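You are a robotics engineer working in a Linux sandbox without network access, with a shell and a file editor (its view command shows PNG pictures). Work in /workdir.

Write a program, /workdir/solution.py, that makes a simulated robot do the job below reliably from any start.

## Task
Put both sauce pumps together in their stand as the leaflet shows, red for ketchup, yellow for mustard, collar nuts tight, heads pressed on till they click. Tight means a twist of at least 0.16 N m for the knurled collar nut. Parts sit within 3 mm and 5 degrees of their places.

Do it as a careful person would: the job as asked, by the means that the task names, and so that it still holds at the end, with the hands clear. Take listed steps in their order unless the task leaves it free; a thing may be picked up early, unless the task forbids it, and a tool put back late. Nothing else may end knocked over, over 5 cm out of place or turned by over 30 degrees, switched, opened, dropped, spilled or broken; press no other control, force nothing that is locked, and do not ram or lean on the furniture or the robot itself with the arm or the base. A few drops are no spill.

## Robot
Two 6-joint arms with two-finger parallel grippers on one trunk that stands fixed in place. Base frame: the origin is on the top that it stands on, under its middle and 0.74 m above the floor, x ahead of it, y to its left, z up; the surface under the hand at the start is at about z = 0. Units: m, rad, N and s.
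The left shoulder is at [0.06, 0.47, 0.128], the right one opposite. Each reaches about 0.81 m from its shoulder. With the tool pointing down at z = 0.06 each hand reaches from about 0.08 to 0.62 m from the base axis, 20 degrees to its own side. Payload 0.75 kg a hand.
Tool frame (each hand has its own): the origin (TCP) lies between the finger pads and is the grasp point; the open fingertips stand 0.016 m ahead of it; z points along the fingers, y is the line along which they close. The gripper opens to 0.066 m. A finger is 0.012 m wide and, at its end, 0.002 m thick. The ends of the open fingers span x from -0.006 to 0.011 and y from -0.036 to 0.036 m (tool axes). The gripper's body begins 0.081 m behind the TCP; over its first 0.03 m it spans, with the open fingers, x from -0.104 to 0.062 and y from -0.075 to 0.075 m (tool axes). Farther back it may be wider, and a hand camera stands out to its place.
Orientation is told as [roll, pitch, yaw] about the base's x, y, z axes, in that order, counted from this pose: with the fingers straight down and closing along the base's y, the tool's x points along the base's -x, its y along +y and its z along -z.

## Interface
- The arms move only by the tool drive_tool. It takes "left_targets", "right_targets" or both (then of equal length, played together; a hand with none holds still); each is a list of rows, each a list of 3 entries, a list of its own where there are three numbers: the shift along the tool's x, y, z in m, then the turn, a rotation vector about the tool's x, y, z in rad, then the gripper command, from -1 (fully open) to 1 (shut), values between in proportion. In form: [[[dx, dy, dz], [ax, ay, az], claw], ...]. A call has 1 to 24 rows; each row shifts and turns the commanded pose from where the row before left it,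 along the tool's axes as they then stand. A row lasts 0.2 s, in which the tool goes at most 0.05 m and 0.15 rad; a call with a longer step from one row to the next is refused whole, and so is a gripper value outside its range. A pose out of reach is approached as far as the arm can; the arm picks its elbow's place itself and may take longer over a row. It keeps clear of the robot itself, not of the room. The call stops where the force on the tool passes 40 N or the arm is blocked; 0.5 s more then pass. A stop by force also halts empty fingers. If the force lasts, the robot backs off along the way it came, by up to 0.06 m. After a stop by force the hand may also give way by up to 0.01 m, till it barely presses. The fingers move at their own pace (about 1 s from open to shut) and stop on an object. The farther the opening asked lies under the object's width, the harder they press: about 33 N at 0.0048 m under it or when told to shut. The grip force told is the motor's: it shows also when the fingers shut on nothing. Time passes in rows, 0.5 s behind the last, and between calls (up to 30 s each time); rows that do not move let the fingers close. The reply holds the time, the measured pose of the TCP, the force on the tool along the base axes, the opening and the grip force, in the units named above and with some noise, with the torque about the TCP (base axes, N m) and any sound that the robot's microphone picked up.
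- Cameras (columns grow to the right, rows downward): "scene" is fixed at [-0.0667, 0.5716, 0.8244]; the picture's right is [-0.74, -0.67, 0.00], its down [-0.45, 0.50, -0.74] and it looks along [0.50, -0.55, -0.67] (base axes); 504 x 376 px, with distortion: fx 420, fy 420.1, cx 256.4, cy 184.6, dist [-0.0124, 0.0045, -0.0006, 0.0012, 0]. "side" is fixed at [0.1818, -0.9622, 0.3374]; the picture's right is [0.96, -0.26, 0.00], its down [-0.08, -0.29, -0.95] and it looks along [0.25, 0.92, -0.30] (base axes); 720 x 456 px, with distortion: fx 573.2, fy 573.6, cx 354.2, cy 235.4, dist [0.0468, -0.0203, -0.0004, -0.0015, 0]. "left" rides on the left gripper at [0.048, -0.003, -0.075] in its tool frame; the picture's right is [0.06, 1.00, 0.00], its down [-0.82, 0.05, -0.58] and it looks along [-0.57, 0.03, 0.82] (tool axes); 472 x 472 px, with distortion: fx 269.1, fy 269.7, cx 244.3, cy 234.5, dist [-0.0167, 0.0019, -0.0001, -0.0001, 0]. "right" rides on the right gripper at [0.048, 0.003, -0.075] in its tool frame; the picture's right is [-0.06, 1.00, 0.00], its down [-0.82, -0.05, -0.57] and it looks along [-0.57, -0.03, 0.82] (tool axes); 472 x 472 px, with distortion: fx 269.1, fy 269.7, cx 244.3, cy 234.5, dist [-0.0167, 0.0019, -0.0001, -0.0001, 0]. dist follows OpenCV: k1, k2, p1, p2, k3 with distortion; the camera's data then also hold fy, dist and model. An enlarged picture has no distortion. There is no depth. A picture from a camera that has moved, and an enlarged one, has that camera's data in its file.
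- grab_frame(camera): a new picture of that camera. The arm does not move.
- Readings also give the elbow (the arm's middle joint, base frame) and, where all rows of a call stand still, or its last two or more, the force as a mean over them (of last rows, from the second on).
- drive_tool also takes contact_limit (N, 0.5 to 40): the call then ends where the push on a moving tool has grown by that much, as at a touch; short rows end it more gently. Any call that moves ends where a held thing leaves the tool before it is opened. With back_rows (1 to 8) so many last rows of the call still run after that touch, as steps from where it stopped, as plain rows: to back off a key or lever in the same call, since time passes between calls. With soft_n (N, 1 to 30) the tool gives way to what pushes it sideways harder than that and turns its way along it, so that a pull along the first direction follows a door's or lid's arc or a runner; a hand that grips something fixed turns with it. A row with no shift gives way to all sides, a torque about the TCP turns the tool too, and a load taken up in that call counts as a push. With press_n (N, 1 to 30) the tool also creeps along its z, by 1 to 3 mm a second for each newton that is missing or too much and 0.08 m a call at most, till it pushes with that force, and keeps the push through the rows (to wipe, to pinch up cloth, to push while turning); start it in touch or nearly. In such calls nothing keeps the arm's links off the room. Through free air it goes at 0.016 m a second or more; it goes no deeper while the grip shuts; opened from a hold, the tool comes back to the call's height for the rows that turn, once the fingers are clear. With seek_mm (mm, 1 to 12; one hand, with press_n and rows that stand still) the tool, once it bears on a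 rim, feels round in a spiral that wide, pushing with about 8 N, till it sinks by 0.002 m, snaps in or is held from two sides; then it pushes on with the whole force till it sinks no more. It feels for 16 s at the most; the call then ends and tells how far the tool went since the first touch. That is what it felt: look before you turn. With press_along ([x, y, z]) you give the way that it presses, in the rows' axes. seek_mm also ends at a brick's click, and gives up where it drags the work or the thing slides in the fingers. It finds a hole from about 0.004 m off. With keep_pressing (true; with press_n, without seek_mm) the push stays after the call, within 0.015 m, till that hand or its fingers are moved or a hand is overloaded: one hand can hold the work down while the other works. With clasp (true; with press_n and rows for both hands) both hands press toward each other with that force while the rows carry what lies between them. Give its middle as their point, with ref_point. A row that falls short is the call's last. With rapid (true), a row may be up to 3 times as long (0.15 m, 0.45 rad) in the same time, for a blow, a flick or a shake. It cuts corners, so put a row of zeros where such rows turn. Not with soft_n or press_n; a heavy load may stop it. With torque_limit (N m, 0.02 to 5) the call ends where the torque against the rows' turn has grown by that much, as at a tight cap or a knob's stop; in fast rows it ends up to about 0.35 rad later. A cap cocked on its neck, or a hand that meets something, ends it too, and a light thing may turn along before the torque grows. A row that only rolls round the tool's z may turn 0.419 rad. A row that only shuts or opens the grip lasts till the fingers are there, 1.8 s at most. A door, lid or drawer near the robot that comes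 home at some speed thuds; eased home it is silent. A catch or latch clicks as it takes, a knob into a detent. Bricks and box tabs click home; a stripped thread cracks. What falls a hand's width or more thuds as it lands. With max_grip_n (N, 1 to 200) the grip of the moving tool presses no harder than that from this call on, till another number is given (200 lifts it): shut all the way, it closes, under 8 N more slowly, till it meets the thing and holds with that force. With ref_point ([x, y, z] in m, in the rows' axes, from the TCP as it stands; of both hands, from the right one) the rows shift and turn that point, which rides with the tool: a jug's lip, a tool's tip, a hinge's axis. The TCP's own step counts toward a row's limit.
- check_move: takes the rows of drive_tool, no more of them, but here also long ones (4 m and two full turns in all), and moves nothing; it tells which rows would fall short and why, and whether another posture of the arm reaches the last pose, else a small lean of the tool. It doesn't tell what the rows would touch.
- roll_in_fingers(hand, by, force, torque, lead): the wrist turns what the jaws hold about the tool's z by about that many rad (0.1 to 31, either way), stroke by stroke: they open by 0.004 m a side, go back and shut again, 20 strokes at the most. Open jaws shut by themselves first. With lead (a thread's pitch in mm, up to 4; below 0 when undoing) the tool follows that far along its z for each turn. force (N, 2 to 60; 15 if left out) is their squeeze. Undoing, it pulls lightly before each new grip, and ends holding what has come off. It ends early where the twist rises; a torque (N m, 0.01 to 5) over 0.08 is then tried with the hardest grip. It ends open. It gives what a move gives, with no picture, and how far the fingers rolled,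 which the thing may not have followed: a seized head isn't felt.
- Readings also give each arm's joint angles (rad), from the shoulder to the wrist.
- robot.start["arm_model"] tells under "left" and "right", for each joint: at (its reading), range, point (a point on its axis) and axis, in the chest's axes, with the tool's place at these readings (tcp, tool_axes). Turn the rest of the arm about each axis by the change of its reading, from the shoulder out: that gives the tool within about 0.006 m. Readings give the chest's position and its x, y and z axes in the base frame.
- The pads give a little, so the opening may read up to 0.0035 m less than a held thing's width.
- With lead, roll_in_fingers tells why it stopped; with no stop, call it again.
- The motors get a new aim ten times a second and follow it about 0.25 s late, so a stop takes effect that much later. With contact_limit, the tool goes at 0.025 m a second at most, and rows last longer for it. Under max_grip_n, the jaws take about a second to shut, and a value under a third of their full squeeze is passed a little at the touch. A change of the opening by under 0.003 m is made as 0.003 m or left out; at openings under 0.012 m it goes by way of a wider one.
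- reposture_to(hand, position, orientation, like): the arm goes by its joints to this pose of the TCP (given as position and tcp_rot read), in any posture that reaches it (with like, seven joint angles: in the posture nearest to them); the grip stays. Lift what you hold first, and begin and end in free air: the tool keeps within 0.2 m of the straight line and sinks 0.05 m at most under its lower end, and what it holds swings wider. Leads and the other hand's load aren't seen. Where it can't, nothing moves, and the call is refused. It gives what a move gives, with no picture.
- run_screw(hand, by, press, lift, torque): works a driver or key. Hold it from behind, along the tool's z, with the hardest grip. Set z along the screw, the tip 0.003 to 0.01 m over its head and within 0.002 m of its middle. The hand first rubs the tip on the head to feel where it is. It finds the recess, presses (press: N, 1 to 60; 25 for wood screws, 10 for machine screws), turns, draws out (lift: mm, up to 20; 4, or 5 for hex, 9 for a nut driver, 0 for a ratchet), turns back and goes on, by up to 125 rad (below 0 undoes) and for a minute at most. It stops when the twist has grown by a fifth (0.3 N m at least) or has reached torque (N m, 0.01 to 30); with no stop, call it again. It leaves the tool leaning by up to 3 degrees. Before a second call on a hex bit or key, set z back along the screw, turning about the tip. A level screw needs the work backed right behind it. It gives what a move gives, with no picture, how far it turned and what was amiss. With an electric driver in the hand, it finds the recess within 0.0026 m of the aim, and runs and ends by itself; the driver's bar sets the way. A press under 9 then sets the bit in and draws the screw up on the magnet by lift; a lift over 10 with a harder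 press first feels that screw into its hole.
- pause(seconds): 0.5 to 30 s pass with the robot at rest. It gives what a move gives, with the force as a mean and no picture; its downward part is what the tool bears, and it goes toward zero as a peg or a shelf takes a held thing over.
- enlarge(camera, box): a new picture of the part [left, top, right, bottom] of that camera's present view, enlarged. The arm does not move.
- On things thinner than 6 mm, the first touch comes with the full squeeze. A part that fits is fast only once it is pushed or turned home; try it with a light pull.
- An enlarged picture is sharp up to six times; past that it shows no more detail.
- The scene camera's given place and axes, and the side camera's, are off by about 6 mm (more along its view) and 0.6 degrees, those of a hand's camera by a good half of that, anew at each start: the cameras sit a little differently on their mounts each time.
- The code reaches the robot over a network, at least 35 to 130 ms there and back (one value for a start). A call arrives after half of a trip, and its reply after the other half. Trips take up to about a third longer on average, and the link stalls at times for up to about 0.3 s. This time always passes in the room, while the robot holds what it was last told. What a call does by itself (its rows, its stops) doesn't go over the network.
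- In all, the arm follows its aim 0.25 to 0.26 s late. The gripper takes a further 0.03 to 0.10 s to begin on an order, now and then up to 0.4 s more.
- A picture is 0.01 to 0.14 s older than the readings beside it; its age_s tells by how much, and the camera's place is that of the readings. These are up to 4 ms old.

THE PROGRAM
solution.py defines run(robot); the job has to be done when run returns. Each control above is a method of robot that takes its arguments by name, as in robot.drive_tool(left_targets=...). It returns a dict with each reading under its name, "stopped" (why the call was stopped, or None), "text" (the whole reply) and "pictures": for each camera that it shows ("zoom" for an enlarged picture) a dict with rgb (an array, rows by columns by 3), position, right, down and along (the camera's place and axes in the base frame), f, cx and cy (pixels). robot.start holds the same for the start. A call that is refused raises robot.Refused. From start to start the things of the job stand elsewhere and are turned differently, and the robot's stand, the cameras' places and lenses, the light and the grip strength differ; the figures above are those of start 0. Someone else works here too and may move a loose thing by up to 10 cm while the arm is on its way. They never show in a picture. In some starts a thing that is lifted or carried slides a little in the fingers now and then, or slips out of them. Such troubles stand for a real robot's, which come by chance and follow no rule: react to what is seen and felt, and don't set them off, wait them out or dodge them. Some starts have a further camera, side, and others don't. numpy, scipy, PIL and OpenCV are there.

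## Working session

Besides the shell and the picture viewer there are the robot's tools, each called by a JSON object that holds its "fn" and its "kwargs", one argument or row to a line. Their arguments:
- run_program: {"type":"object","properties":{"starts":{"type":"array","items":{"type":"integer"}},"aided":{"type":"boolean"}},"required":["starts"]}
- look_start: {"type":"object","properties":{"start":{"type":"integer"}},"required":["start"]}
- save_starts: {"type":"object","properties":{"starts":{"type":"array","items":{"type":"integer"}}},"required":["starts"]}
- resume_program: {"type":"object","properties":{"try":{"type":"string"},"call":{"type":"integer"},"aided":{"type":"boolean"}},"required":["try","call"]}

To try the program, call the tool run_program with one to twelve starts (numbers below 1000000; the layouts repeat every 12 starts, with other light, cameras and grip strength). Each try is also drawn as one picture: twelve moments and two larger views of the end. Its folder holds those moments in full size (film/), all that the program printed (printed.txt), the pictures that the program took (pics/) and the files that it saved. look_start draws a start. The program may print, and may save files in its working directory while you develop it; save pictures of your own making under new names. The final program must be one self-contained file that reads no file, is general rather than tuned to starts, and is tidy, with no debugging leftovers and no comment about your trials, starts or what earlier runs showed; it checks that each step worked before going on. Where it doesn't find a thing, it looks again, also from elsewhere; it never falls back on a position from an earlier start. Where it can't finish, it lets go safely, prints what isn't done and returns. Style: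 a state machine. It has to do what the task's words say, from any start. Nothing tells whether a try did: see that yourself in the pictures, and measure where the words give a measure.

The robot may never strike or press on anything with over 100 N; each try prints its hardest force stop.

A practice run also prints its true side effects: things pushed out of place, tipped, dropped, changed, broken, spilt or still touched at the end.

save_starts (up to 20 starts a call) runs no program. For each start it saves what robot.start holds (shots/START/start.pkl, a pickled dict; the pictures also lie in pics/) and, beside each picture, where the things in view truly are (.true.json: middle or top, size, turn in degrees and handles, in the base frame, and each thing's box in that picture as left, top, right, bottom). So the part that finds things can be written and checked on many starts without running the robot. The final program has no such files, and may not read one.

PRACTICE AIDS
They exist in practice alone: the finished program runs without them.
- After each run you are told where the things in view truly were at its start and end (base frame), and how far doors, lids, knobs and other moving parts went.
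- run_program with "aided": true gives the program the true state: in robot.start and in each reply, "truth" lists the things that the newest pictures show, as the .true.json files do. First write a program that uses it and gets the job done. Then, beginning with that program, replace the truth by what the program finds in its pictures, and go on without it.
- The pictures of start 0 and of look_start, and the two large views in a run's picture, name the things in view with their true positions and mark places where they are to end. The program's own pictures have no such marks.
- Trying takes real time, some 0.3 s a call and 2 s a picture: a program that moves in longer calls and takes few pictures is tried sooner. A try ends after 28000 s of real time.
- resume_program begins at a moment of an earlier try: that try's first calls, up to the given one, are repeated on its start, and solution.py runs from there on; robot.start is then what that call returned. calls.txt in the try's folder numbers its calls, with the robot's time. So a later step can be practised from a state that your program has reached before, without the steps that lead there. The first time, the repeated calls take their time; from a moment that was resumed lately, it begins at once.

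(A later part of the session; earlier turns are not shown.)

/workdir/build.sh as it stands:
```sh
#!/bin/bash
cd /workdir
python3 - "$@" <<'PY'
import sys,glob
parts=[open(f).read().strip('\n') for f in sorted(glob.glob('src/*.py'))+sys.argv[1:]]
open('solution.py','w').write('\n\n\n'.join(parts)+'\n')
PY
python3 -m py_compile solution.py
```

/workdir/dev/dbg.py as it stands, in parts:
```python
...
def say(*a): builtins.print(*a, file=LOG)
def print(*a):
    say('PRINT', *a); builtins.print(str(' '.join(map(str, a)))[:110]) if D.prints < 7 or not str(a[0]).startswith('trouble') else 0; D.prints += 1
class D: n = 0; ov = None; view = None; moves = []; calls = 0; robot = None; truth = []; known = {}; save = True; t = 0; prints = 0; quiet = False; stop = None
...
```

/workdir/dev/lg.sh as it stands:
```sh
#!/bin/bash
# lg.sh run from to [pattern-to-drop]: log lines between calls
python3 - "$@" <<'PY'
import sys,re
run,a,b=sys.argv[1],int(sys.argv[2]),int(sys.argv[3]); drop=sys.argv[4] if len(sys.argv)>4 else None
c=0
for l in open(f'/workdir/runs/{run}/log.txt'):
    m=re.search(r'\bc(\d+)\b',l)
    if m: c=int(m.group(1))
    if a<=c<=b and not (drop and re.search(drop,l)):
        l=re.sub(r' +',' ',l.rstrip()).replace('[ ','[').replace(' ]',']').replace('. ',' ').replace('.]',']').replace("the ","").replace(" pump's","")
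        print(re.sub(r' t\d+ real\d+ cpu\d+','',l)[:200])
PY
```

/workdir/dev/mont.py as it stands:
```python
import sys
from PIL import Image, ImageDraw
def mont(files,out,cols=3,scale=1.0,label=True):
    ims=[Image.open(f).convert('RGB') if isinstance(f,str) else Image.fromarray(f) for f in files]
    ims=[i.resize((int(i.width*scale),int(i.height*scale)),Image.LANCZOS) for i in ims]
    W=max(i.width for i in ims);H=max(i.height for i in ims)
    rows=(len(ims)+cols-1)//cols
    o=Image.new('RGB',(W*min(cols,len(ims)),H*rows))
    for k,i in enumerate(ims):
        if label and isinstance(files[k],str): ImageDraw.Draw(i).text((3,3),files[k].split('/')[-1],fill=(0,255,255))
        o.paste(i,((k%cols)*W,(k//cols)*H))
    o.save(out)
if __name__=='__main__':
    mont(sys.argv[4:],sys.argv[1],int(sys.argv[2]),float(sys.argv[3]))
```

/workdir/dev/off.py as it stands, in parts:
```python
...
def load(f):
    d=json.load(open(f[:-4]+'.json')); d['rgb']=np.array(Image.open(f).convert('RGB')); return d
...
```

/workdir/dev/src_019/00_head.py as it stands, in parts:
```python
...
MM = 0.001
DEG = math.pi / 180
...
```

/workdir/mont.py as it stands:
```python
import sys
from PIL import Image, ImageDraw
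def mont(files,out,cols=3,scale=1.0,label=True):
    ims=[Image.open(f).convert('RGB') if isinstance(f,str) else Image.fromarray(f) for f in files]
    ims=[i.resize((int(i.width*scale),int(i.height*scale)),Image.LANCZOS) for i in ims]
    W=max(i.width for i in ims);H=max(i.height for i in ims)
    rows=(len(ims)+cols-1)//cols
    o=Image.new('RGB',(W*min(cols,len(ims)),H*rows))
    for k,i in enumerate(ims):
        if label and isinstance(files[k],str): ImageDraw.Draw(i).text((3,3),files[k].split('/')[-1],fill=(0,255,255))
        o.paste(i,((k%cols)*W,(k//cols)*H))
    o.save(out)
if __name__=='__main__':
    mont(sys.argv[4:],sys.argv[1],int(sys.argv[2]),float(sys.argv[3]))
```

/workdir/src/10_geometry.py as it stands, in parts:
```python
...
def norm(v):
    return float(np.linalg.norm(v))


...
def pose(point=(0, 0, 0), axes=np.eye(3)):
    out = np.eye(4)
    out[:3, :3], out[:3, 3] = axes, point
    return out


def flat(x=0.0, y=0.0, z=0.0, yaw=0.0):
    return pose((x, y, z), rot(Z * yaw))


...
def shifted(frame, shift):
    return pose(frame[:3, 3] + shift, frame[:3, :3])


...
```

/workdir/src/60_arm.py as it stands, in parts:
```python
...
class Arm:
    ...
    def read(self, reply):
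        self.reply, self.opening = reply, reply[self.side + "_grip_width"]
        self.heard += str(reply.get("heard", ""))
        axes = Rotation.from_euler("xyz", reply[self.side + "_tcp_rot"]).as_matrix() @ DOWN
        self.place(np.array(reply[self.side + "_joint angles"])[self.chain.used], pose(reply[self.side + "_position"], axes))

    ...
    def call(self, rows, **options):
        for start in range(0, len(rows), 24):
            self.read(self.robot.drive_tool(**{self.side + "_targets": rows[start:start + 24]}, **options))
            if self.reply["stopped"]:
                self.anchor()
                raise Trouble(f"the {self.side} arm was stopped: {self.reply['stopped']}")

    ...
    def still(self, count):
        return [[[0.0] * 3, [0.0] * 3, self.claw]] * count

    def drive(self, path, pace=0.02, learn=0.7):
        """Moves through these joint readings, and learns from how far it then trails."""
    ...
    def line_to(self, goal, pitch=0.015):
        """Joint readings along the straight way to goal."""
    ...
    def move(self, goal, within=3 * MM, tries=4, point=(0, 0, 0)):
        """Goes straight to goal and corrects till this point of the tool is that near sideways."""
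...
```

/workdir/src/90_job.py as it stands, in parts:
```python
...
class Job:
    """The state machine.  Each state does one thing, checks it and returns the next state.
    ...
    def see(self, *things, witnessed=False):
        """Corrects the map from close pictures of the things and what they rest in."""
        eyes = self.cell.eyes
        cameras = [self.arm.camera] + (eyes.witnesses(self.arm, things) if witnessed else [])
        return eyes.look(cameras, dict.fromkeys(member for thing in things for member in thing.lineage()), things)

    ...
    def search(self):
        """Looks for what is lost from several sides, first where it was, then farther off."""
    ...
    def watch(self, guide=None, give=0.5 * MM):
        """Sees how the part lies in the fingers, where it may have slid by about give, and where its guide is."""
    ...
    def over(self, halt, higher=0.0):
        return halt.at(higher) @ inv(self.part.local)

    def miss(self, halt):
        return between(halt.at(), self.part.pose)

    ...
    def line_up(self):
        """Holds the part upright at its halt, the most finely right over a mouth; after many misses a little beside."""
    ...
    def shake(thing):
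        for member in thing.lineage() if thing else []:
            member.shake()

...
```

```bash
cd /workdir && dev/lg.sh 021_start10 739 867 'fit c|LOOK' | cut -c1-170 | grep -v 'drive[0-9]* .* w 3[0-9]' | head -90
```

```text
PEER c739
STATE choose c739
STATE reach c739 red piston right tilt 20 az 56 -> red barrel
STATE grasp c750 red piston
 c752 r drive3 [-0.1 -0.2 40.1] miss [0.3 0.7 -1.9] F [1.6 0.4 -4.6] w 10.9
STATE carry c753 red piston h-44 inhand [-3.5 0 -0.4 0.1 -1.4 -0] lean 0.5 miss [195.8 86.7 -35] tilt 19
 c754 r drive2 [-194.5 -85.9 115.7] miss [0.4 -1.4 -5.8] F [4.8 7.5 3.4] w 10.9
 c759 r drive2 [-0.1 1.5 -17.9] miss [-1.6 -0.1 -3] F [4.1 6.7 2.2] w 10.9
 c760 r drive1 [2 0.1 2.9] miss [-0.3 -1.1 -2.2] F [-1.9 -2.7 -4] w 10.9
STATE line_up c763 red piston h12 inhand [-2.5 0.1 0 0.1 -0.4 0.1] lean 0.8 miss [-0.2 -1.4 -2.9] tilt 19
 c764 r drive1 [0.3 1.4 3] miss [0.1 -0.3 2] F [-3.2 -4.9 -3.8] w 10.9
 c765 r drive1 [-0 0.1 -2] miss [0.6 0.2 1.1] F [0.6 0.5 2.3] w 10.9
STATE lower c768 red piston
 c769 r drive1 [-1.2 -0.2 -9.8] miss [1 -0.8 -0.8] F [2.3 2.8 2.9] w 10.9
 c770 r drive1 [-0 0 0.1] miss [-0.2 -0.2 -1.3] F [1.8 3.1 2.7] w 10.9
STATE line_up c773 red piston h3 inhand [-2.5 0.1 -0 0.1 -0.3 0.2] lean 0.6 miss [0.7 -1.2 -2.4] tilt 19
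 c774 r drive1 [-0.6 1.2 2.5] miss [1.1 -0.3 0.5] F [-3.1 -5.7 -4.4] w 10.9
 c775 r drive1 [-1 0.4 -0.5] miss [0 -0.1 0.4] F [0.2 -1.4 0.7] w 10.9
STATE lower c778 red piston
 c779 r drive1 [0 -0.2 -2.9] miss [0.2 0.5 0.4] F [4 4.6 2] w 10.9
 c780 r drive1 [-0.5 -0.7 -3.4] miss [0 0.4 1] F [3.3 5.5 2.3] w 10.9
 c781 r drive1 [0 -0.4 -4] miss [-0.3 0.5 1.8] F [3.7 5.5 3.1] w 10.9
 c782 r drive1 [-0 -0 0] miss [0 -0 -0.1] F [1.5 4.2 -1.7] w 10.9
STATE line_up c785 red piston h-6 inhand [-2.5 0.1 0 0.1 -0.3 0.2] lean 0.4 miss [-0.5 0.2 1.1] tilt 19
STATE lower c785 red piston
 c786 r drive1 [0.4 -0.5 -9.5] miss [-0.1 0.2 1] F [0.5 0.2 3.2] w 10.9
 c787 r drive1 [-0.1 -0.3 -10.6] miss [-0.1 0.2 0.7] F [0.6 0.8 3.3] w 10.9
 c788 r drive1 [0 -0.3 -10.3] miss [0.1 0.6 0.6] F [-1.3 -0.4 3.2] w 10.9
 c789 r drive1 [-0.2 -0.8 -10.3] miss [-0.2 -0.5 1.2] F [1.3 0.1 3.6] w 10.9
 c790 r drive1 [0.5 0.9 -3.3] miss [-0.7 -1.1 1.5] F [0.8 0 2.8] w 10.9
 c791 r drive1 [1 1.6 -3.5] miss [-0.1 -1 3.3] F [-0.4 -2.5 3.4] w 10.9
 c792 r drive1 [0.1 1 -5.3] miss [0.6 1 5.4] F [-2.2 -1.9 7.9] w 10.9
 c793 r drive1 [-0 0 0] miss [0.3 0.6 0.1] F [0.4 2.1 7.5] w 10.9
STATE let_go c796 red piston h-44 inhand [-0.2 -0.2 -1.6 0.3 1.8 0.2] lean 1.2 miss [1 0.4 0.1] tilt 21
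 c798 r drive4 [-0 0.1 50.2] miss [-0.1 0.1 -2.9] F [0 0.4 -3.6] w 22.7
STATE verify c798 red piston
 RESULT red piston [-0.1 -0.1 60.2] lean 0.3
 TRUTH red piston [277 -127 123] yaw -91.0 tilt 0 | mine [274.8 -128 79.5] yaw -76.1 lean 0.3 stand [-76.0]
STATE choose c801
STATE reach c801 yellow piston right tilt 0 az 18 -> yellow barrel
STATE grasp c811 yellow piston
 c813 r drive3 [-0.1 0.2 40.1] miss [-1.1 0.8 -3] F [0.4 0.2 -5.1] w 10.9
STATE carry c814 yellow piston h-44 inhand [-1.1 -0.9 -0.7 1 -0.2 -0.2] lean 0.5 miss [174.2 -148.5 -37] tilt 1
 c815 r drive2 [-173.3 149.4 117.7] miss [2.4 1.4 -1.5] F [5.3 5.4 2.4] w 10.9
 c820 r drive2 [-2 -2.5 -22.6] miss [-0.9 -0.2 -0.8] F [6.2 5.5 1.9] w 10.9
STATE line_up c823 yellow piston h12 inhand [-1.3 -0.9 -0 0.9 -0.2 -0.1] lean 0.9 miss [-1.3 -0.9 -1.4] tilt 1
 c824 r drive1 [1.3 0.9 1.4] miss [-0.4 -0 -0] F [-4.2 -4.7 -3.6] w 10.9
STATE lower c827 yellow piston
 c828 r drive1 [0.4 -0.3 -8.7] miss [0.3 -1.5 -0.7] F [6.4 5.4 1.8] w 10.9
 c829 r drive1 [0 0 0] miss [0.2 -2.2 -0.8] F [5.1 4.7 1.8] w 10.9
STATE line_up c832 yellow piston h3 inhand [-1.1 -0.9 0.1 0.9 0 -0.1] lean 0.9 miss [-0.1 -4 -1.7] tilt 1
 c833 r drive1 [-0.5 3.8 1.8] miss [0.4 -1.6 -0.1] F [-2.7 -3 -3.1] w 10.9
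 c834 r drive1 [-0.4 1.7 0.1] miss [0.9 0.1 1.5] F [-3.2 -4.2 -2.4] w 10.9
 c835 r drive1 [-1.1 -0.4 -1.5] miss [0.3 -0.2 -0.3] F [4.6 4.3 2.6] w 10.9
 c836 r drive1 [-0.1 0.6 0.3] miss [-0.7 0 -0.5] F [2.9 1.5 0.5] w 10.9
 c840 r drive1 [1.2 0 0.5] miss [-0.8 0 -0.1] F [-3.9 -4 -3.6] w 10.9
 c841 r drive1 [0.8 -0.1 0.2] miss [-0.9 0.1 0.8] F [-4.6 -4.4 -3.7] w 10.9
 c842 r drive1 [0.9 -0.1 -0.8] miss [-0 -0.2 0.6] F [-4.1 -4.3 -2.3] w 10.9
STATE lower c845 yellow piston
 c846 r drive1 [0.2 0.5 -3] miss [0.1 -0.2 -0.4] F [0.6 1.4 3.1] w 10.9
 c847 r drive1 [-0.2 0.1 -2.8] miss [0.5 0.3 -1.1] F [1.1 -0.1 3.2] w 10.9
 c848 r drive1 [-0.8 -0.7 -2] miss [0.5 0.3 0.7] F [0.6 -0.1 3.6] w 10.9
 c849 r drive1 [0 0 0] miss [0 0 0] F [-0.5 -0.9 1.3] w 10.9
STATE line_up c852 yellow piston h-6 inhand [-1.3 -0.5 0.3 0.5 0.1 0.1] lean 0.8 miss [-0.2 0 0.3] tilt 1
STATE lower c852 yellow piston
 c853 r drive1 [-0.5 -0.1 -9.3] miss [2 0.2 0.4] F [0 0 1.7] w 10.9
 c854 r drive1 [-3.4 -0.6 -9.8] miss [1.7 -1 0.9] F [1.6 2 2.3] w 10.9
 c855 r drive1 [-1.9 1.7 -10.4] miss [2.2 -1.5 0.6] F [0.2 0.9 3.5] w 10.9
 c856 r drive1 [-2.8 2 -10.1] miss [2.1 -0.3 1.3] F [1.4 1 3.3] w 10.9
 c857 r drive1 [-2 -0 -3.3] miss [1.8 0 1.1] F [3.9 2.9 7.3] w 10.9
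 c858 r drive1 [-1.6 -0.4 -3.1] miss [1.8 0.6 3.1] F [2.5 2.8 9.5] w 10.9
 c859 r drive1 [0 0 0] miss [0.1 -0 -0] F [0.3 1.3 4.1] w 10.9
STATE let_go c862 yellow piston h-44 inhand [0 -0.6 -0.2 0.6 1 0.1] lean 1.0 miss [-0.3 -0 -0.5] tilt 1
 c864 r drive4 [-0 0.1 50.1] miss [1.5 1.3 -1.2] F [0.4 -0.7 -4.9] w 22.7
STATE verify c864 yellow piston
 RESULT yellow piston [-0.3 -0.5 60.3] lean 0.1
 TRUTH yellow piston [301 -238 123] yaw -46.0 tilt 0 | mine [299.9 -238.9 79.5] yaw -75.6 lean 0.0 stand [-76.0]
STATE choose c867
STATE reach c867 red nut right tilt 30 az 45 -> red piston
```

```bash
cd /workdir && python3 - <<'PY'
import re
for s in (7,8,9,11):
    L=open(f'runs/021_start{s}/log.txt').read().split('\n')
    on=False;n=0;seen=set()
    for l in L:
        if l.startswith('STATE') and 'piston' in l and 'line_up' in l and ' h3 ' in l:
            col='red' if 'red' in l else 'yellow'
            if col not in seen: on=True;n=0;seen.add(col);print('--- start',s,col)
        if on and not re.search('fit c|LOOK|drive1 \[ *-?0\. +-?0\. +-?0\.[ 1]*\]',l):
            l=re.sub(r' +',' ',l.rstrip()).replace('[ ','[').replace(' ]',']').replace('. ',' ').replace('.]',']').replace("the ","").replace(" pump's","")
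            l=re.sub(r' t\d+ real\d+ cpu\d+','',l); l=re.sub(r' (red|yellow) piston','',l).replace('STATE ','').replace(' r drive1','').replace(' w 10.9','')
            if not l.startswith('lower'): print(l[:140])
            if 'back_off' in l or 'let_go' in l: on=False
PY
```

```text
--- start 7 red
line_up c907 h3 inhand [-0.6 0.1 -1.4 -0.1 0.1 0] lean 0.3 miss [-0.1 -0.2 1.1] tilt 20
 c908 [0 0.1 -3.3] miss [0.1 -0.5 0.8] F [0.2 -0.2 2.9] w 10.8
 c909 [-0.1 0.8 -4.2] miss [0.6 -0.4 0.5] F [-0.4 0.6 2.1] w 10.8
 c910 [-0.8 0.6 -3.9] miss [0.9 -0.8 0.4] F [-0.3 0.6 3.2] w 10.8
line_up c914 h-6 inhand [-0.6 0.1 -1.3 -0 0.3 0] lean 0.3 miss [0.1 -0.1 0.1] tilt 20
 c915 [-0.3 -0.1 -9.3] miss [0.6 -0.4 -1] F [-0.3 -0.6 1.8] w 10.8
 c916 [-1 0.7 -8.5] miss [1.1 -1.1 0.3] F [1.4 0.4 3] w 10.8
 c917 [-1.6 1.5 -9.8] miss [1.3 -0.9 0.5] F [0.1 -0.1 2.9] w 10.8
 c918 [-1.6 1 -9.9] miss [0.9 -1.2 0.7] F [0.9 -0.2 3] w 10.8
 c919 [-0.9 1.4 -2.8] miss [1.4 -0.7 0.9] F [-0.5 -1.2 2.4] w 10.8
 c920 [-1.7 0.6 -2.9] miss [2 0.4 2.5] F [1.1 0.2 8.7] w 10.8
let_go c924 h-44 inhand [0.7 0 -2.1 -0 1.3 0.1] lean 0.6 miss [0 0.1 -0.6] tilt 21
--- start 7 yellow
line_up c956 h3 inhand [-1 -0.5 0.9 0.5 -0.2 -0.1] lean 0.4 miss [0.8 0.1 0.4] tilt 1
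 c957 [-0.2 0.3 -0.4] miss [1.2 -0.5 0.5] F [-1.5 -2.1 -0.1] w 10.6
 c958 [-1.2 0.5 -0.5] miss [-0.2 -0.7 -2] F [2.4 2.9 2] w 10.6
 c959 [0.2 0.7 2] miss [-0.1 1.1 1.7] F [1.9 2.3 -0.7] w 10.6
 c960 [-0.3 -1.2 -1.7] miss [-0.4 0.3 0.1] F [3.8 2.9 1] w 10.6
 c964 [1.2 -0.4 0.2] miss [0.5 0.5 0.6] F [-3.1 -3.4 -2.2] w 10.6
 c965 [-0.4 -0.6 -0.6] miss [-0.4 -0.4 -2.1] F [3.2 2.6 1.5] w 10.6
 c966 [0.7 0.7 2] miss [1 -0.2 1.2] F [-2.9 -2.4 -0.8] w 10.6
 c967 [-1.3 0 -1.2] miss [-0.6 -0.5 -1.8] F [4.3 3.9 1.5] w 10.6
 c971 [1.4 0.3 1.8] miss [0 0.5 1.9] F [-2.3 -2 0.2] w 10.6
 c972 [-0.2 -0.7 -1.9] miss [0.1 -0.2 -1.8] F [3.5 2.7 1.7] w 10.6
 c973 [-0.2 0.6 1.8] miss [0.5 0.2 0.6] F [0.2 -1.6 -4.3] w 10.6
 c974 [-0.7 -0.4 -0.6] miss [-1.2 -0 0.8] F [4.3 4.6 1.6] w 10.6
 c978 [1.5 -0 -0.6] miss [-0.1 0.4 0.6] F [-0.5 -1.5 0] w 10.6
 c979 [-0 -0.6 -0.6] miss [0.4 -0.6 -1.2] F [2.1 3.4 2] w 10.6
 c980 [-0.4 0.7 1.2] miss [1 -0.1 0.3] F [-1.3 -1.2 -3.8] w 10.6
 c981 [-1 0.1 -0.3] miss [-1.4 -0 0.1] F [4.1 4.3 1.3] w 10.6
 c985 [1.9 0 0.1] miss [-0.1 0 0.7] F [-3.2 -2.4 -2.7] w 10.6
 c989 [0.7 0 -3.3] miss [-0.1 0.3 0.1] F [-1.5 -0.1 0.3] w 10.6
 c990 [0.3 -0.5 -3.4] miss [0.4 -0.1 0.9] F [0.5 0.2 2.7] w 10.6
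 c991 [-0.7 0.2 -4.2] miss [0.8 -0.3 0.6] F [0.8 1.7 6.9] w 10.6
line_up c995 h-6 inhand [-0.8 -0.1 1.1 0.1 0 0.2] lean 0.4 miss [0.5 -0.6 0.6] tilt 0
 c996 [-0.6 0.2 -9.5] miss [1.2 0.2 3.5] F [3.7 1.4 9.9] w 10.6
 c997 [-2.2 -0.5 -13] miss [2.3 0.8 6] F [2 1.8 12.6] w 10.6
back_off c1001 h-6 inhand [1.2 0.3 0.5 -0.3 1.7 0.5] lean 0.9 miss [0.4 -0 -11.6] tilt 1
--- start 8 red
line_up c767 h3 inhand [-0.4 -0 -0.2 0.4 -0 0.4] lean 0.3 miss [1.8 -1 0] tilt 40
 c768 [-1.4 0.7 0] miss [0.6 -0.5 -0.9] F [1.8 1 2.5] w 10.7
 c769 [-0.7 0.5 0.9] miss [-1 0.1 -1.6] F [0.6 0.4 0.6] w 10.7
 c770 [1.3 0.1 1.6] miss [1 -1 2.6] F [-4.6 -4.3 -1.1] w 10.7
 c771 [-1 1 -2.6] miss [0.8 0.2 1.5] F [-0.2 -0.5 1.3] w 10.7
 c775 [-1 -0.7 -1] miss [0.3 0.6 -1.1] F [4.8 5 1.1] w 10.7
 c779 [-0 -0.9 -2.6] miss [0.1 -0.1 -1] F [3.7 5.1 0.4] w 10.7
 c780 [0 0.1 -1.8] miss [0.2 -1.3 0.2] F [0.1 -0.8 2] w 10.7
 c781 [-0.2 1.3 -3] miss [-0.6 -0.3 -1.3] F [-0.7 -0.9 -0.4] w 10.7
line_up c785 h-6 inhand [-0.5 0.2 0.1 0.6 -0 1] lean 0.3 miss [-0.4 0.4 -3] tilt 40
 c786 [0.3 -0.2 -8.4] miss [-0.7 0.4 1] F [-1.3 -0.6 3] w 10.7
 c787 [1.1 -0.7 -9.6] miss [-0.6 0.2 0.6] F [0 0.1 1.9] w 10.7
 c788 [0.8 -0.3 -9.2] miss [-0.3 -0.9 1.1] F [0.9 0 2.7] w 10.7
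 c789 [0.2 1.7 -9.7] miss [-0.2 -1.5 -0.8] F [-1.5 -1.7 1.4] w 10.7
 c790 [0 2.1 -1.3] miss [-0.5 -0.3 0.9] F [-4.1 -4.7 0.1] w 10.7
 c791 [0.5 0.3 -2.9] miss [0.4 0.2 3.1] F [-0.8 -3.4 1.7] w 10.7
 c792 [-0.4 -0.2 -5.1] miss [0.8 0.7 4.9] F [1.5 2.1 8.8] w 10.7
let_go c796 h-44 inhand [-0.6 0.2 -0.3 0.6 0.5 1] lean 0.4 miss [0.4 1.2 -0.4] tilt 41
--- start 8 yellow
line_up c828 h3 inhand [-2.8 0.2 -0.3 -0.2 -0.3 0] lean 0.2 miss [0.7 0.3 -1.7] tilt 0
 c829 [-0.6 -0.2 1.7] miss [-0.1 -0.5 -1.8] F [3.5 2.5 -1.3] w 10.7
 c830 [0.2 0.9 1.8] miss [0.1 1.1 3.1] F [-4.9 -3.7 -3.4] w 10.7
 c831 [0.1 -1.6 -3.1] miss [0.8 -0.5 0.2] F [0.8 1.3 1.4] w 10.7
 c832 [-0.9 0.5 -0.2] miss [-0 -0.5 -2.6] F [7.9 5.5 2.4] w 10.7
 c836 [-0.1 1 3.2] miss [-1.3 0.3 -1.5] F [-1.8 -0.5 -1.6] w 10.7
 c837 [1.5 -0.2 1.5] miss [-0 0.6 2.5] F [-6.7 -5.3 -3.8] w 10.7
 c838 [-0.1 -0.7 -2.5] miss [0.4 -0.4 -0.5] F [5.3 4.4 3.4] w 10.7
 c839 [-0.3 0.5 0.5] miss [-0.2 -1.3 -0.4] F [-1.7 -0.6 -1.4] w 10.7
 c843 [-0 1 0.5] miss [0.4 0.8 -0.5] F [7.8 5.4 1.7] w 10.7
 c844 [-0.7 -1.1 0.5] miss [0.1 0.6 0.6] F [7.1 5.6 1.5] w 10.7
 c845 [0.2 -0.3 -0.6] miss [0.8 -0.7 1.4] F [-3.1 -2.2 -2.3] w 10.7
 c846 [-0.9 0.9 -1.4] miss [-0.6 0.2 0.7] F [1.1 0.7 2] w 10.7
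 c850 [0.8 -0.5 -3.1] miss [-0 0.3 -1] F [-0.8 -0.2 2.1] w 10.7
 c851 [-0 -0.6 -2.2] miss [-0 0.5 0] F [2.6 1.9 3.2] w 10.7
 c852 [0.2 -0.6 -3.2] miss [-0.1 0.5 0.4] F [7.1 5.7 7] w 10.7
line_up c856 h-6 inhand [-2.7 0 -0.4 -0.1 -0.3 0] lean 0.4 miss [0.2 0.2 0.7] tilt 0
 c857 [0.2 0.2 -9.5] miss [0.5 0.2 3.8] F [2.6 2.1 10.2] w 10.7
 c858 [-0.5 -0.2 -13.3] miss [0.9 0.8 6] F [3.1 2.7 13.7] w 10.7
back_off c862 h-6 inhand [0.2 0 -1.2 0 2 -0.1] lean 1.2 miss [-0.1 0.1 -11.4] tilt 1
--- start 9 red
line_up c678 h3 inhand [2.5 0.1 -0.3 -0.8 1.3 -1.1] lean 0.2 miss [-0.6 -0 1.7] tilt 31
 c679 [0.2 0 -2.6] miss [-0.2 -0.7 0.8] F [1.1 0.4 3.3] w 10.7
 c680 [0.7 1.2 -3.5] miss [-0.1 -0.5 1.8] F [1.1 0.3 3.4] w 10.7
 c681 [0.1 0.5 -4.5] miss [0.2 -0.3 1.9] F [1.4 0 3.5] w 10.7
 c682 [-0.4 0.2 -4.6] miss [0.6 -0.1 2.2] F [0.3 0.8 3.9] w 10.7
line_up c686 h-6 inhand [2.5 0.1 -0.1 -0.8 1.3 -1.2] lean 0.1 miss [0.3 0.3 2] tilt 31
 c687 [-0.5 -0.3 -9.8] miss [1.5 1.5 6.3] F [2.1 1.6 8.8] w 10.7
back_off c691 h-6 inhand [4.3 0 -1.4 -0.7 3.2 -1.2] lean 1.2 miss [0.2 0.4 -1.3] tilt 32
--- start 9 yellow
line_up c839 h3 inhand [-2.4 -0.3 1.1 0.3 -0.3 -0.2] lean 0.2 miss [-0.1 0.5 0.2] tilt 1
 c840 [-0.2 -0.3 -3] miss [-0.1 0.1 0.1] F [3 2.6 2.9] w 10.7
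 c841 [0.3 -0 -3.1] miss [-0 -0.4 1] F [5.3 3.6 2.3] w 10.7
 c842 [-0 0.7 -4] miss [0.2 -0.6 0.7] F [5.2 3.8 1.6] w 10.7
line_up c846 h-6 inhand [-2.3 -0.2 1.3 0.2 -0.3 -0.2] lean 0.1 miss [0.2 -0.1 1] tilt 0
 c847 [-0.4 0.2 -9.6] miss [1.6 0.8 2.7] F [3 1.7 7.7] w 10.7
 c848 [-2.8 -1.4 -12.4] miss [2.1 0.8 4] F [2 1.8 9.7] w 10.7
back_off c852 h-6 inhand [-0.8 -0.1 0.6 0.1 0.9 0.1] lean 0.5 miss [0.1 -0.2 -12.8] tilt 0
--- start 11 red
line_up c688 h3 inhand [-3.4 0 -0.2 -0.2 -0.5 -0.3] lean 0.7 miss [0 0.5 -3.1] tilt 29
 c689 l drive1 [-0 -0.5 3.1] miss [-0.6 0.6 0.1] F [-5.8 8.3 -3.2] w 10.5
 c690 l drive1 [0.6 -0.4 -0.1] miss [-0.6 0.4 0.1] F [-6 9.8 -3] w 10.5
 c691 l drive1 [0.6 -0.4 -0.1] miss [0.3 0.5 -0.3] F [-6.3 10 -3.6] w 10.5
 c692 l drive1 [-0.3 -0.6 0.3] miss [1 -0.4 0.6] F [-6 11.7 -4.4] w 10.5
 c696 l drive1 [-1 0.8 -0.9] miss [0 0.2 0.2] F [7 -12.6 3.5] w 10.5
 c697 l drive1 [0.1 -0.6 -0.2] miss [0.2 -0.1 0.5] F [-0.2 1.3 -0.6] w 10.5
 c698 l drive1 [-0.4 0.5 -0.5] miss [-0 0.3 0.1] F [5.7 -12.2 2.6] w 10.5
 c699 l drive1 [0.2 -0.5 -0.1] miss [0.1 -0.4 0.8] F [-4.1 8.8 -3.5] w 10.5
 c703 l drive1 [-1.2 0.2 -1.6] miss [1.1 0.2 -1.1] F [-5.1 9.7 -3.9] w 10.5
 c704 l drive1 [-1 -0.3 1.1] miss [0.9 0.4 -1.2] F [-5.7 11.2 -4.1] w 10.5
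 c705 l drive1 [-0.8 -0.6 1.2] miss [-0.2 0.2 -0.1] F [-6.3 12.7 -4.4] w 10.5
 c709 l drive1 [0 0.3 -3.1] miss [0.5 -0.2 -2.6] F [8 -14.8 3.6] w 10.5
 c710 l drive1 [-0.9 0.1 -0.5] miss [0.1 -0.2 -0.7] F [5.3 -10.3 2.4] w 10.5
 c711 l drive1 [-0.1 0.2 -2.4] miss [0.2 -0.4 1.2] F [6.8 -12.8 3.5] w 10.5
line_up c715 h-6 inhand [-3.5 0.4 -0.2 -0.5 -0.3 -0.3] lean 1.0 miss [-0 0.5 1] tilt 29
 c716 l drive1 [-0.5 0.6 -9.7] miss [-0.1 -0.3 9.3] F [5.7 -9.4 6] w 10.5
back_off c720 h-6 inhand [-2.1 0.5 -1.3 -0.5 0.8 -0.1] lean 0.8 miss [0.1 0.5 1] tilt 30
--- start 11 yellow
line_up c1154 h3 inhand [-1.2 -0.2 0.6 0.3 -0.4 -0] lean 0.3 miss [-0.1 -0.4 -0.5] tilt 1
 c1155 [0.2 0.4 -2.8] miss [-0.3 -0.5 1.4] F [0.1 0.8 2.7]
 c1156 [0.3 0.5 -4.3] miss [-0.2 -0.4 0.9] F [-0.4 1.1 2.4]
 c1157 [0.3 0.6 -3.8] miss [-0.3 -0.7 1.5] F [1.1 1.1 2.8]
line_up c1161 h-6 inhand [-1.1 -0.1 1 0.2 -0 0] lean 0.6 miss [-0.1 -0.4 1.2] tilt 1
 c1162 [-0.3 0.1 -9.6] miss [1.1 0.7 8.5] F [4.1 3.2 13.7]
back_off c1166 h-6 inhand [1.7 0.2 0.7 -0.1 2.6 0.3] lean 2.0 miss [-0.1 -0.5 0.7] tilt 1<stdin>:9: SyntaxWarning: invalid escape sequence '\['
```

```bash
cd /workdir && fs=""; for s in 7 8 9 10 11 6; do for c in $(grep PEER runs/021_start$s/log.txt | sed 's/PEER c//'); do f=$(ls runs/021_start$s/pics/*$c*zoom*.png | head -1); echo $s $c $f; fs="$fs $f"; done; done; python3 mont.py v/a.png 4 0.7 $fs
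```

```text
7 759
7 877 runs/021_start7/pics/877_zoom.png
8 592
8 740 runs/021_start8/pics/740_zoom.png
9 498 runs/021_start9/pics/498_zoom.png
9 644
10 614 runs/021_start10/pics/614_zoom.png
10 739
11 542 runs/021_start11/pics/542_zoom.png
11 658 runs/021_start11/pics/658_zoom.png
6 484
6 601ls: cannot access 'runs/021_start7/pics/*759*zoom*.png': No such file or directory
ls: cannot access 'runs/021_start8/pics/*592*zoom*.png': No such file or directory
ls: cannot access 'runs/021_start9/pics/*644*zoom*.png': No such file or directory
ls: cannot access 'runs/021_start10/pics/*739*zoom*.png': No such file or directory
ls: cannot access 'runs/021_start6/pics/*484*zoom*.png': No such file or directory
ls: cannot access 'runs/021_start6/pics/*601*zoom*.png': No such file or directory
```

View /workdir/v/a.png

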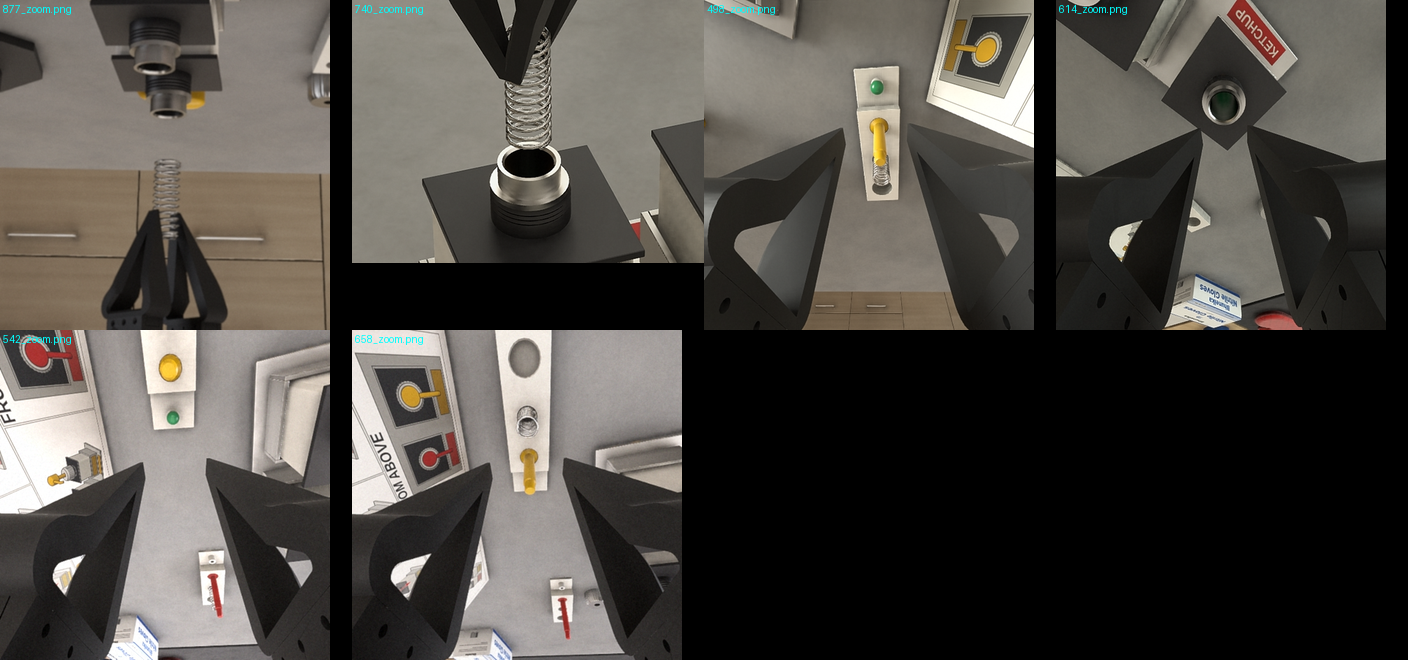

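```bash
cd /workdir && ls runs/021_start7/pics | head -8; ls runs/021_start7/pics | wc -l; ls runs/021_start7/; sed -n '755,762p;875,879p' runs/021_start7/calls.txt | cut -c1-150; df -h /workdir | tail -1
```

```text
000_left.json
000_left.png
000_right.json
000_right.png
000_scene.json
000_scene.png
000_side.json
000_side.png
1476
calls.txt
ck
film
film.png
fits.pkl
log.txt
moves.pkl
ov
pics
printed.txt
solution.py
755 688.8 s drive_tool
756 691.0 s drive_tool
757 691.0 s enlarge
758 695.4 s drive_tool
759 695.4 s enlarge
760 697.5 s drive_tool
761 701.0 s drive_tool
762 701.1 s enlarge
875 794.0 s enlarge
876 797.9 s drive_tool
877 798.0 s enlarge
878 799.6 s drive_tool
879 802.4 s drive_tool
/dev/vda        252G  3.9G   78G   5% /
```

```bash
cd /workdir && ls runs/021_start7/pics | sed -n '9,24p' | tr '\n' ' '; echo; ls runs/021_start7/pics | tail -4; head -12 runs/021_start7/calls.txt | tr '\n' ';'; ls runs/021_start7/pics | sed 's/[0-9]*_//' | sort | uniq -c; grep -c enlarge runs/021_start7/calls.txt; wc -l runs/021_start7/calls.txt
```

```text
003_zoom.json 003_zoom.png 006_zoom.json 006_zoom.png 008_zoom.json 008_zoom.png 011_zoom.json 011_zoom.png 013_zoom.json 013_zoom.png 016_zoom.json 016_zoom.png 018_zoom.json 018_zoom.png 022_zoom.json 022_zoom.png 
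997_zoom.json
997_zoom.png
999_zoom.json
999_zoom.png
1 1.0 s drive_tool;2 4.2 s drive_tool;3 4.3 s enlarge;4 7.0 s drive_tool;5 7.0 s enlarge;6 9.9 s drive_tool;7 10.0 s enlarge;8 13.1 s drive_tool;9 13.2 s enlarge;10 16.4 s drive_tool;11 16.5 s enlarge;12 19.0 s drive_tool;      1 left.json
      1 left.png
      1 right.json
      1 right.png
      1 scene.json
      1 scene.png
      1 side.json
      1 side.png
    734 zoom.json
    734 zoom.png
734
1440 runs/021_start7/calls.txt
```

```bash
cd /workdir && ls runs/021_start7/pics | grep png | grep -E '^(7[4-7]|8[6-9])' | tr '\n' ' '; echo; awk '$1>=740 && $1<=779 && /enlarge/{printf "%s ",$1}' runs/021_start7/calls.txt
```

```text
740_zoom.png 741_zoom.png 742_zoom.png 743_zoom.png 745_zoom.png 746_zoom.png 747_zoom.png 748_zoom.png 749_zoom.png 750_zoom.png 753_zoom.png 754_zoom.png 755_zoom.png 756_zoom.png 757_zoom.png 758_zoom.png 762_zoom.png 765_zoom.png 766_zoom.png 768_zoom.png 770_zoom.png 772_zoom.png 775_zoom.png 776_zoom.png 778_zoom.png 779_zoom.png 862_zoom.png 863_zoom.png 865_zoom.png 867_zoom.png 869_zoom.png 872_zoom.png 874_zoom.png 875_zoom.png 876_zoom.png 877_zoom.png 879_zoom.png 880_zoom.png 881_zoom.png 884_zoom.png 885_zoom.png 886_zoom.png 890_zoom.png 891_zoom.png 892_zoom.png 897_zoom.png 898_zoom.png 899_zoom.png 
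741 742 743 744 745 746 749 750 751 752 753 754 757 759 762 763 765 767 769 770 771 772 774 777 779 
```

```bash
cd /workdir && cat > dev/pic.py <<'PY'
import sys,glob,os
def pic(run,call):
    calls=[int(l.split()[0]) for l in open(f'/workdir/runs/{run}/calls.txt') if 'enlarge' in l]
    fs=sorted(glob.glob(f'/workdir/runs/{run}/pics/*_zoom.png'),key=lambda f:int(os.path.basename(f).split('_')[0]))
    return fs[calls.index(int(call))-len(calls)]
if __name__=='__main__': print(' '.join(pic(sys.argv[1],c) for c in sys.argv[2:]))
PY
fs=""; for s in 7 8 9 10 11 6; do fs="$fs $(python3 dev/pic.py 021_start$s $(grep PEER runs/021_start$s/log.txt | sed 's/PEER c//'))"; done; python3 mont.py v/a.png 4 0.7 $fs
```

```text
(no output)
```

View /workdir/v/a.png

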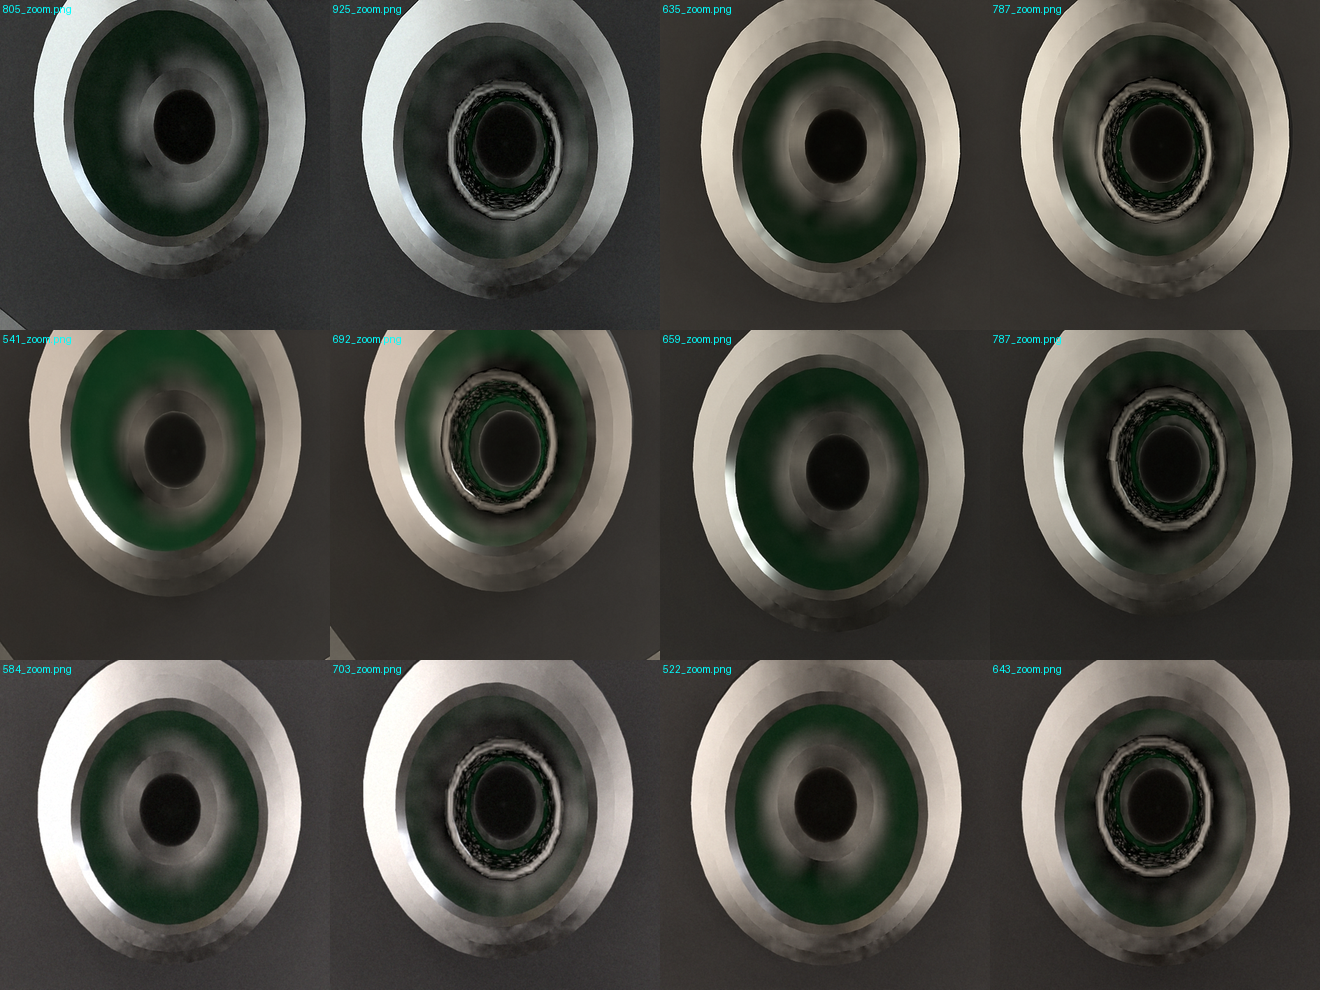

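```bash
cd /workdir && for s in 6 7 8 9 10 11; do echo "== $s"; grep -E 'TRUTH.*(barrel|piston)' runs/021_start$s/log.txt | sed 's/ \+/ /g' | cut -c1-75 | head -7; done; python3 -c "
import json
t=json.load(open('shots/7/pics/000_scene.true.json'))['things']
for x in t:
    if 'piston' in x['name'] or 'barrel' in x['name']: print(x)
"
```

```text
== 6
 TRUTH pump barrel [196. 4. 52.] yaw -138.0 tilt 0 | mine [200.4 1.1 0. ] y
 TRUTH pump barrel [ 284. -153. 71.] yaw -168.0 tilt 0 | mine [ 289.7 -154.
 TRUTH pump barrel [ 279. -263. 71.] yaw -30.0 tilt 0 | mine [ 284.4 -265.6
 TRUTH red piston [ 286. -150. 155.] yaw -98.0 tilt 1 | mine [ 290.2 -153.5
 TRUTH red piston [ 281. -152. 130.] yaw -135.0 tilt 1 | mine [ 285.8 -153.
== 7
 TRUTH pump barrel [226. -2. 52.] yaw -115.0 tilt 0 | mine [225.6 -2.6 0. ]
 TRUTH pump barrel [ 284. -124. 71.] yaw -116.0 tilt 0 | mine [ 282.6 -124.
 TRUTH pump barrel [ 295. -236. 71.] yaw -40.0 tilt 0 | mine [ 292.9 -237.2
 TRUTH red piston [ 286. -126. 123.] yaw -85.0 tilt 0 | mine [ 284. -126.6 
 TRUTH yellow piston [ 294. -235. 148.] yaw -85.0 tilt 2 | mine [ 291.1 -23
== 8
 TRUTH pump barrel [276. -2. 52.] yaw -117.0 tilt 0 | mine [274.3 -0.8 -0.1
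 TRUTH pump barrel [408. -93. 71.] yaw -131.0 tilt 0 | mine [406.2 -92. 18.
 TRUTH pump barrel [ 413. -205. 71.] yaw -57.0 tilt 0 | mine [ 411.8 -204.2
 TRUTH red piston [408. -90. 123.] yaw -87.0 tilt 0 | mine [406.3 -89.5 79.
 TRUTH yellow piston [ 414. -205. 149.] yaw -72.0 tilt 1 | mine [ 411.9 -20
== 9
 TRUTH pump barrel [203. -26. 52.] yaw -127.0 tilt 0 | mine [200.4 -26.1 -0
 TRUTH pump barrel [ 388. -161. 71.] yaw -157.0 tilt 0 | mine [ 387.2 -160.
 TRUTH pump barrel [ 346. -266. 71.] yaw -38.0 tilt 0 | mine [ 345.6 -265.6
 TRUTH red piston [ 389. -160. 160.] yaw -116.0 tilt 1 | mine [ 391.1 -165.
 TRUTH red piston [ 388. -162. 123.] yaw -125.0 tilt 0 | mine [ 387.1 -160.
 TRUTH yellow piston [ 348. -265. 138.] yaw -21.0 tilt 0 | mine [ 347.4 -26
== 10
 TRUTH pump barrel [201. 1. 52.] yaw -121.0 tilt 0 | mine [199.8 0.6 -0. ] 
 TRUTH pump barrel [ 276. -127. 71.] yaw -121.0 tilt 0 | mine [ 274.8 -127.
 TRUTH pump barrel [ 302. -239. 71.] yaw -46.0 tilt 0 | mine [ 300.3 -239.9
 TRUTH red piston [ 277. -127. 123.] yaw -91.0 tilt 0 | mine [ 274.8 -128. 
 TRUTH yellow piston [ 301. -238. 123.] yaw -46.0 tilt 0 | mine [ 299.9 -23
== 11
 TRUTH pump barrel [193. 24. 52.] yaw -132.0 tilt 0 | mine [198.8 25.7 -0.1
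 TRUTH pump barrel [356. -83. 71.] yaw -147.0 tilt 0 | mine [362.6 -80.3 18
 TRUTH pump barrel [ 361. -193. 71.] yaw -56.0 tilt 0 | mine [ 369.2 -191. 
 TRUTH red piston [353. -86. 162.] yaw -101.0 tilt 2 | mine [359.5 -83.6 79
 TRUTH red piston [354. -82. 162.] yaw -119.0 tilt 1 | mine [361. -80.3 79.
 TRUTH red piston [354. -82. 162.] yaw -73.0 tilt 0 | mine [361.2 -79.6 79.
 TRUTH red piston [356. -84. 123.] yaw 17.0 tilt 0 | mine [362.8 -81.9 79. 
{'name': 'pump barrel', 'centre': [0.449, 0.073, 0.057], 'size': [0.035, 0.033, 0.104], 'yaw': -97.0, 'tilt': 0, 'foot_top_z': [0.005, 0.109], 'box': [146, 236, 165, 269]}
{'name': 'red piston', 'centre': [0.437, -0.022, 0.049], 'size': [0.021, 0.021, 0.088], 'yaw': -97.0, 'tilt': 0, 'foot_top_z': [0.005, 0.093], 'box': [178, 214, 188, 238]}
{'name': 'pump barrel', 'centre': [0.458, -0.417, 0.057], 'size': [0.035, 0.033, 0.104], 'yaw': -91.0, 'tilt': 0, 'foot_top_z': [0.005, 0.109], 'box': [238, 104, 251, 134]}
{'name': 'yellow piston', 'centre': [0.46, -0.321, 0.049], 'size': [0.021, 0.021, 0.088], 'yaw': -91.0, 'tilt': 0, 'foot_top_z': [0.005, 0.093], 'box': [226, 132, 233, 155]}
```

```bash
cd /workdir && python3 -c "
import json
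t=json.load(open('shots/7/pics/000_scene.true.json'))['things']
seen=set()
for x in t:
    if x['name'] not in seen: seen.add(x['name']); print(x['name'],x['size'])
"
cat > dev/x2.py <<'E'
RESUME = ('021_start8', 801, 'choose')
def yaws(job):
    p = job.part
    return [(t['name'][:8], t['yaw'], t['tilt'], round(t['centre'][2] * 1e3)) for t in D.truth if t['name'].split()[-1] in ('piston', 'barrel') and norm(np.array(t['centre'][:2]) - p.pose[:2, 3]) < .03]
_lw = Job.lower
def _lw2(self):
    if self.part.kind != 'piston' or self.halt != 1: return _lw(self)
    arm, part, halt = self.arm, self.part, self.way[1]
    local0 = 0
    for yaw in (15, 20, 25, 30, 10, 5, 0, -15, -10, -5, 45, 35, 40):
        part.local = part.local @ flat(yaw=-(yaw - local0) * DEG); local0 = yaw
        arm.move(self.over(halt, 0.002), 1 * MM, 2, part.local[:3, 3]); self.watch(halt.guide)
        self.line_up()
        y0 = yaws(self); out = []; aim = self.miss(halt)[2]; trim = np.zeros(3)
        for k in range(9):
            aim -= 1.7 * MM
            arm.drive(arm.line_to(shifted(self.over(halt, aim), trim)), pace=0.008, learn=0.0); arm.call(arm.still(3))
            m = self.miss(halt); f = arm.reply.get('right_mean force', arm.reply['right_force'])[2]
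            trim = np.clip(trim - m[:3] * (0.6, 0.6, 0), -3 * MM, 3 * MM)
            out.append('%.1f:%.1f' % (m[2] * 1e3 + 3, f))
            if f > 5.5: break
        self.watch(halt.guide, 1 * MM)
        say('EXP', yaw, y0, ' '.join(out), yaws(self))
        arm.move(self.over(halt, 0.002), 2 * MM, 1, part.local[:3, 3]); self.shake(halt.guide); self.watch(halt.guide, 1 * MM)
        say('EXP   up', yaws(self))
    return None
_lw2.__name__ = 'lower'; Job.lower = _lw2
E
./build.sh dev/dbg.py dev/x2.py
```

```text
pump stand [0.224, 0.131, 0.041]
sauce jar [0.075, 0.075, 0.08]
jar lid [0.08, 0.08, 0.027]
pump barrel [0.035, 0.033, 0.104]
valve ball [0.014, 0.014, 0.014]
pump spring [0.02, 0.019, 0.056]
red piston [0.021, 0.021, 0.088]
yellow piston [0.021, 0.021, 0.088]
knurled collar nut [0.046, 0.046, 0.026]
red pump head [0.032, 0.075, 0.024]
```

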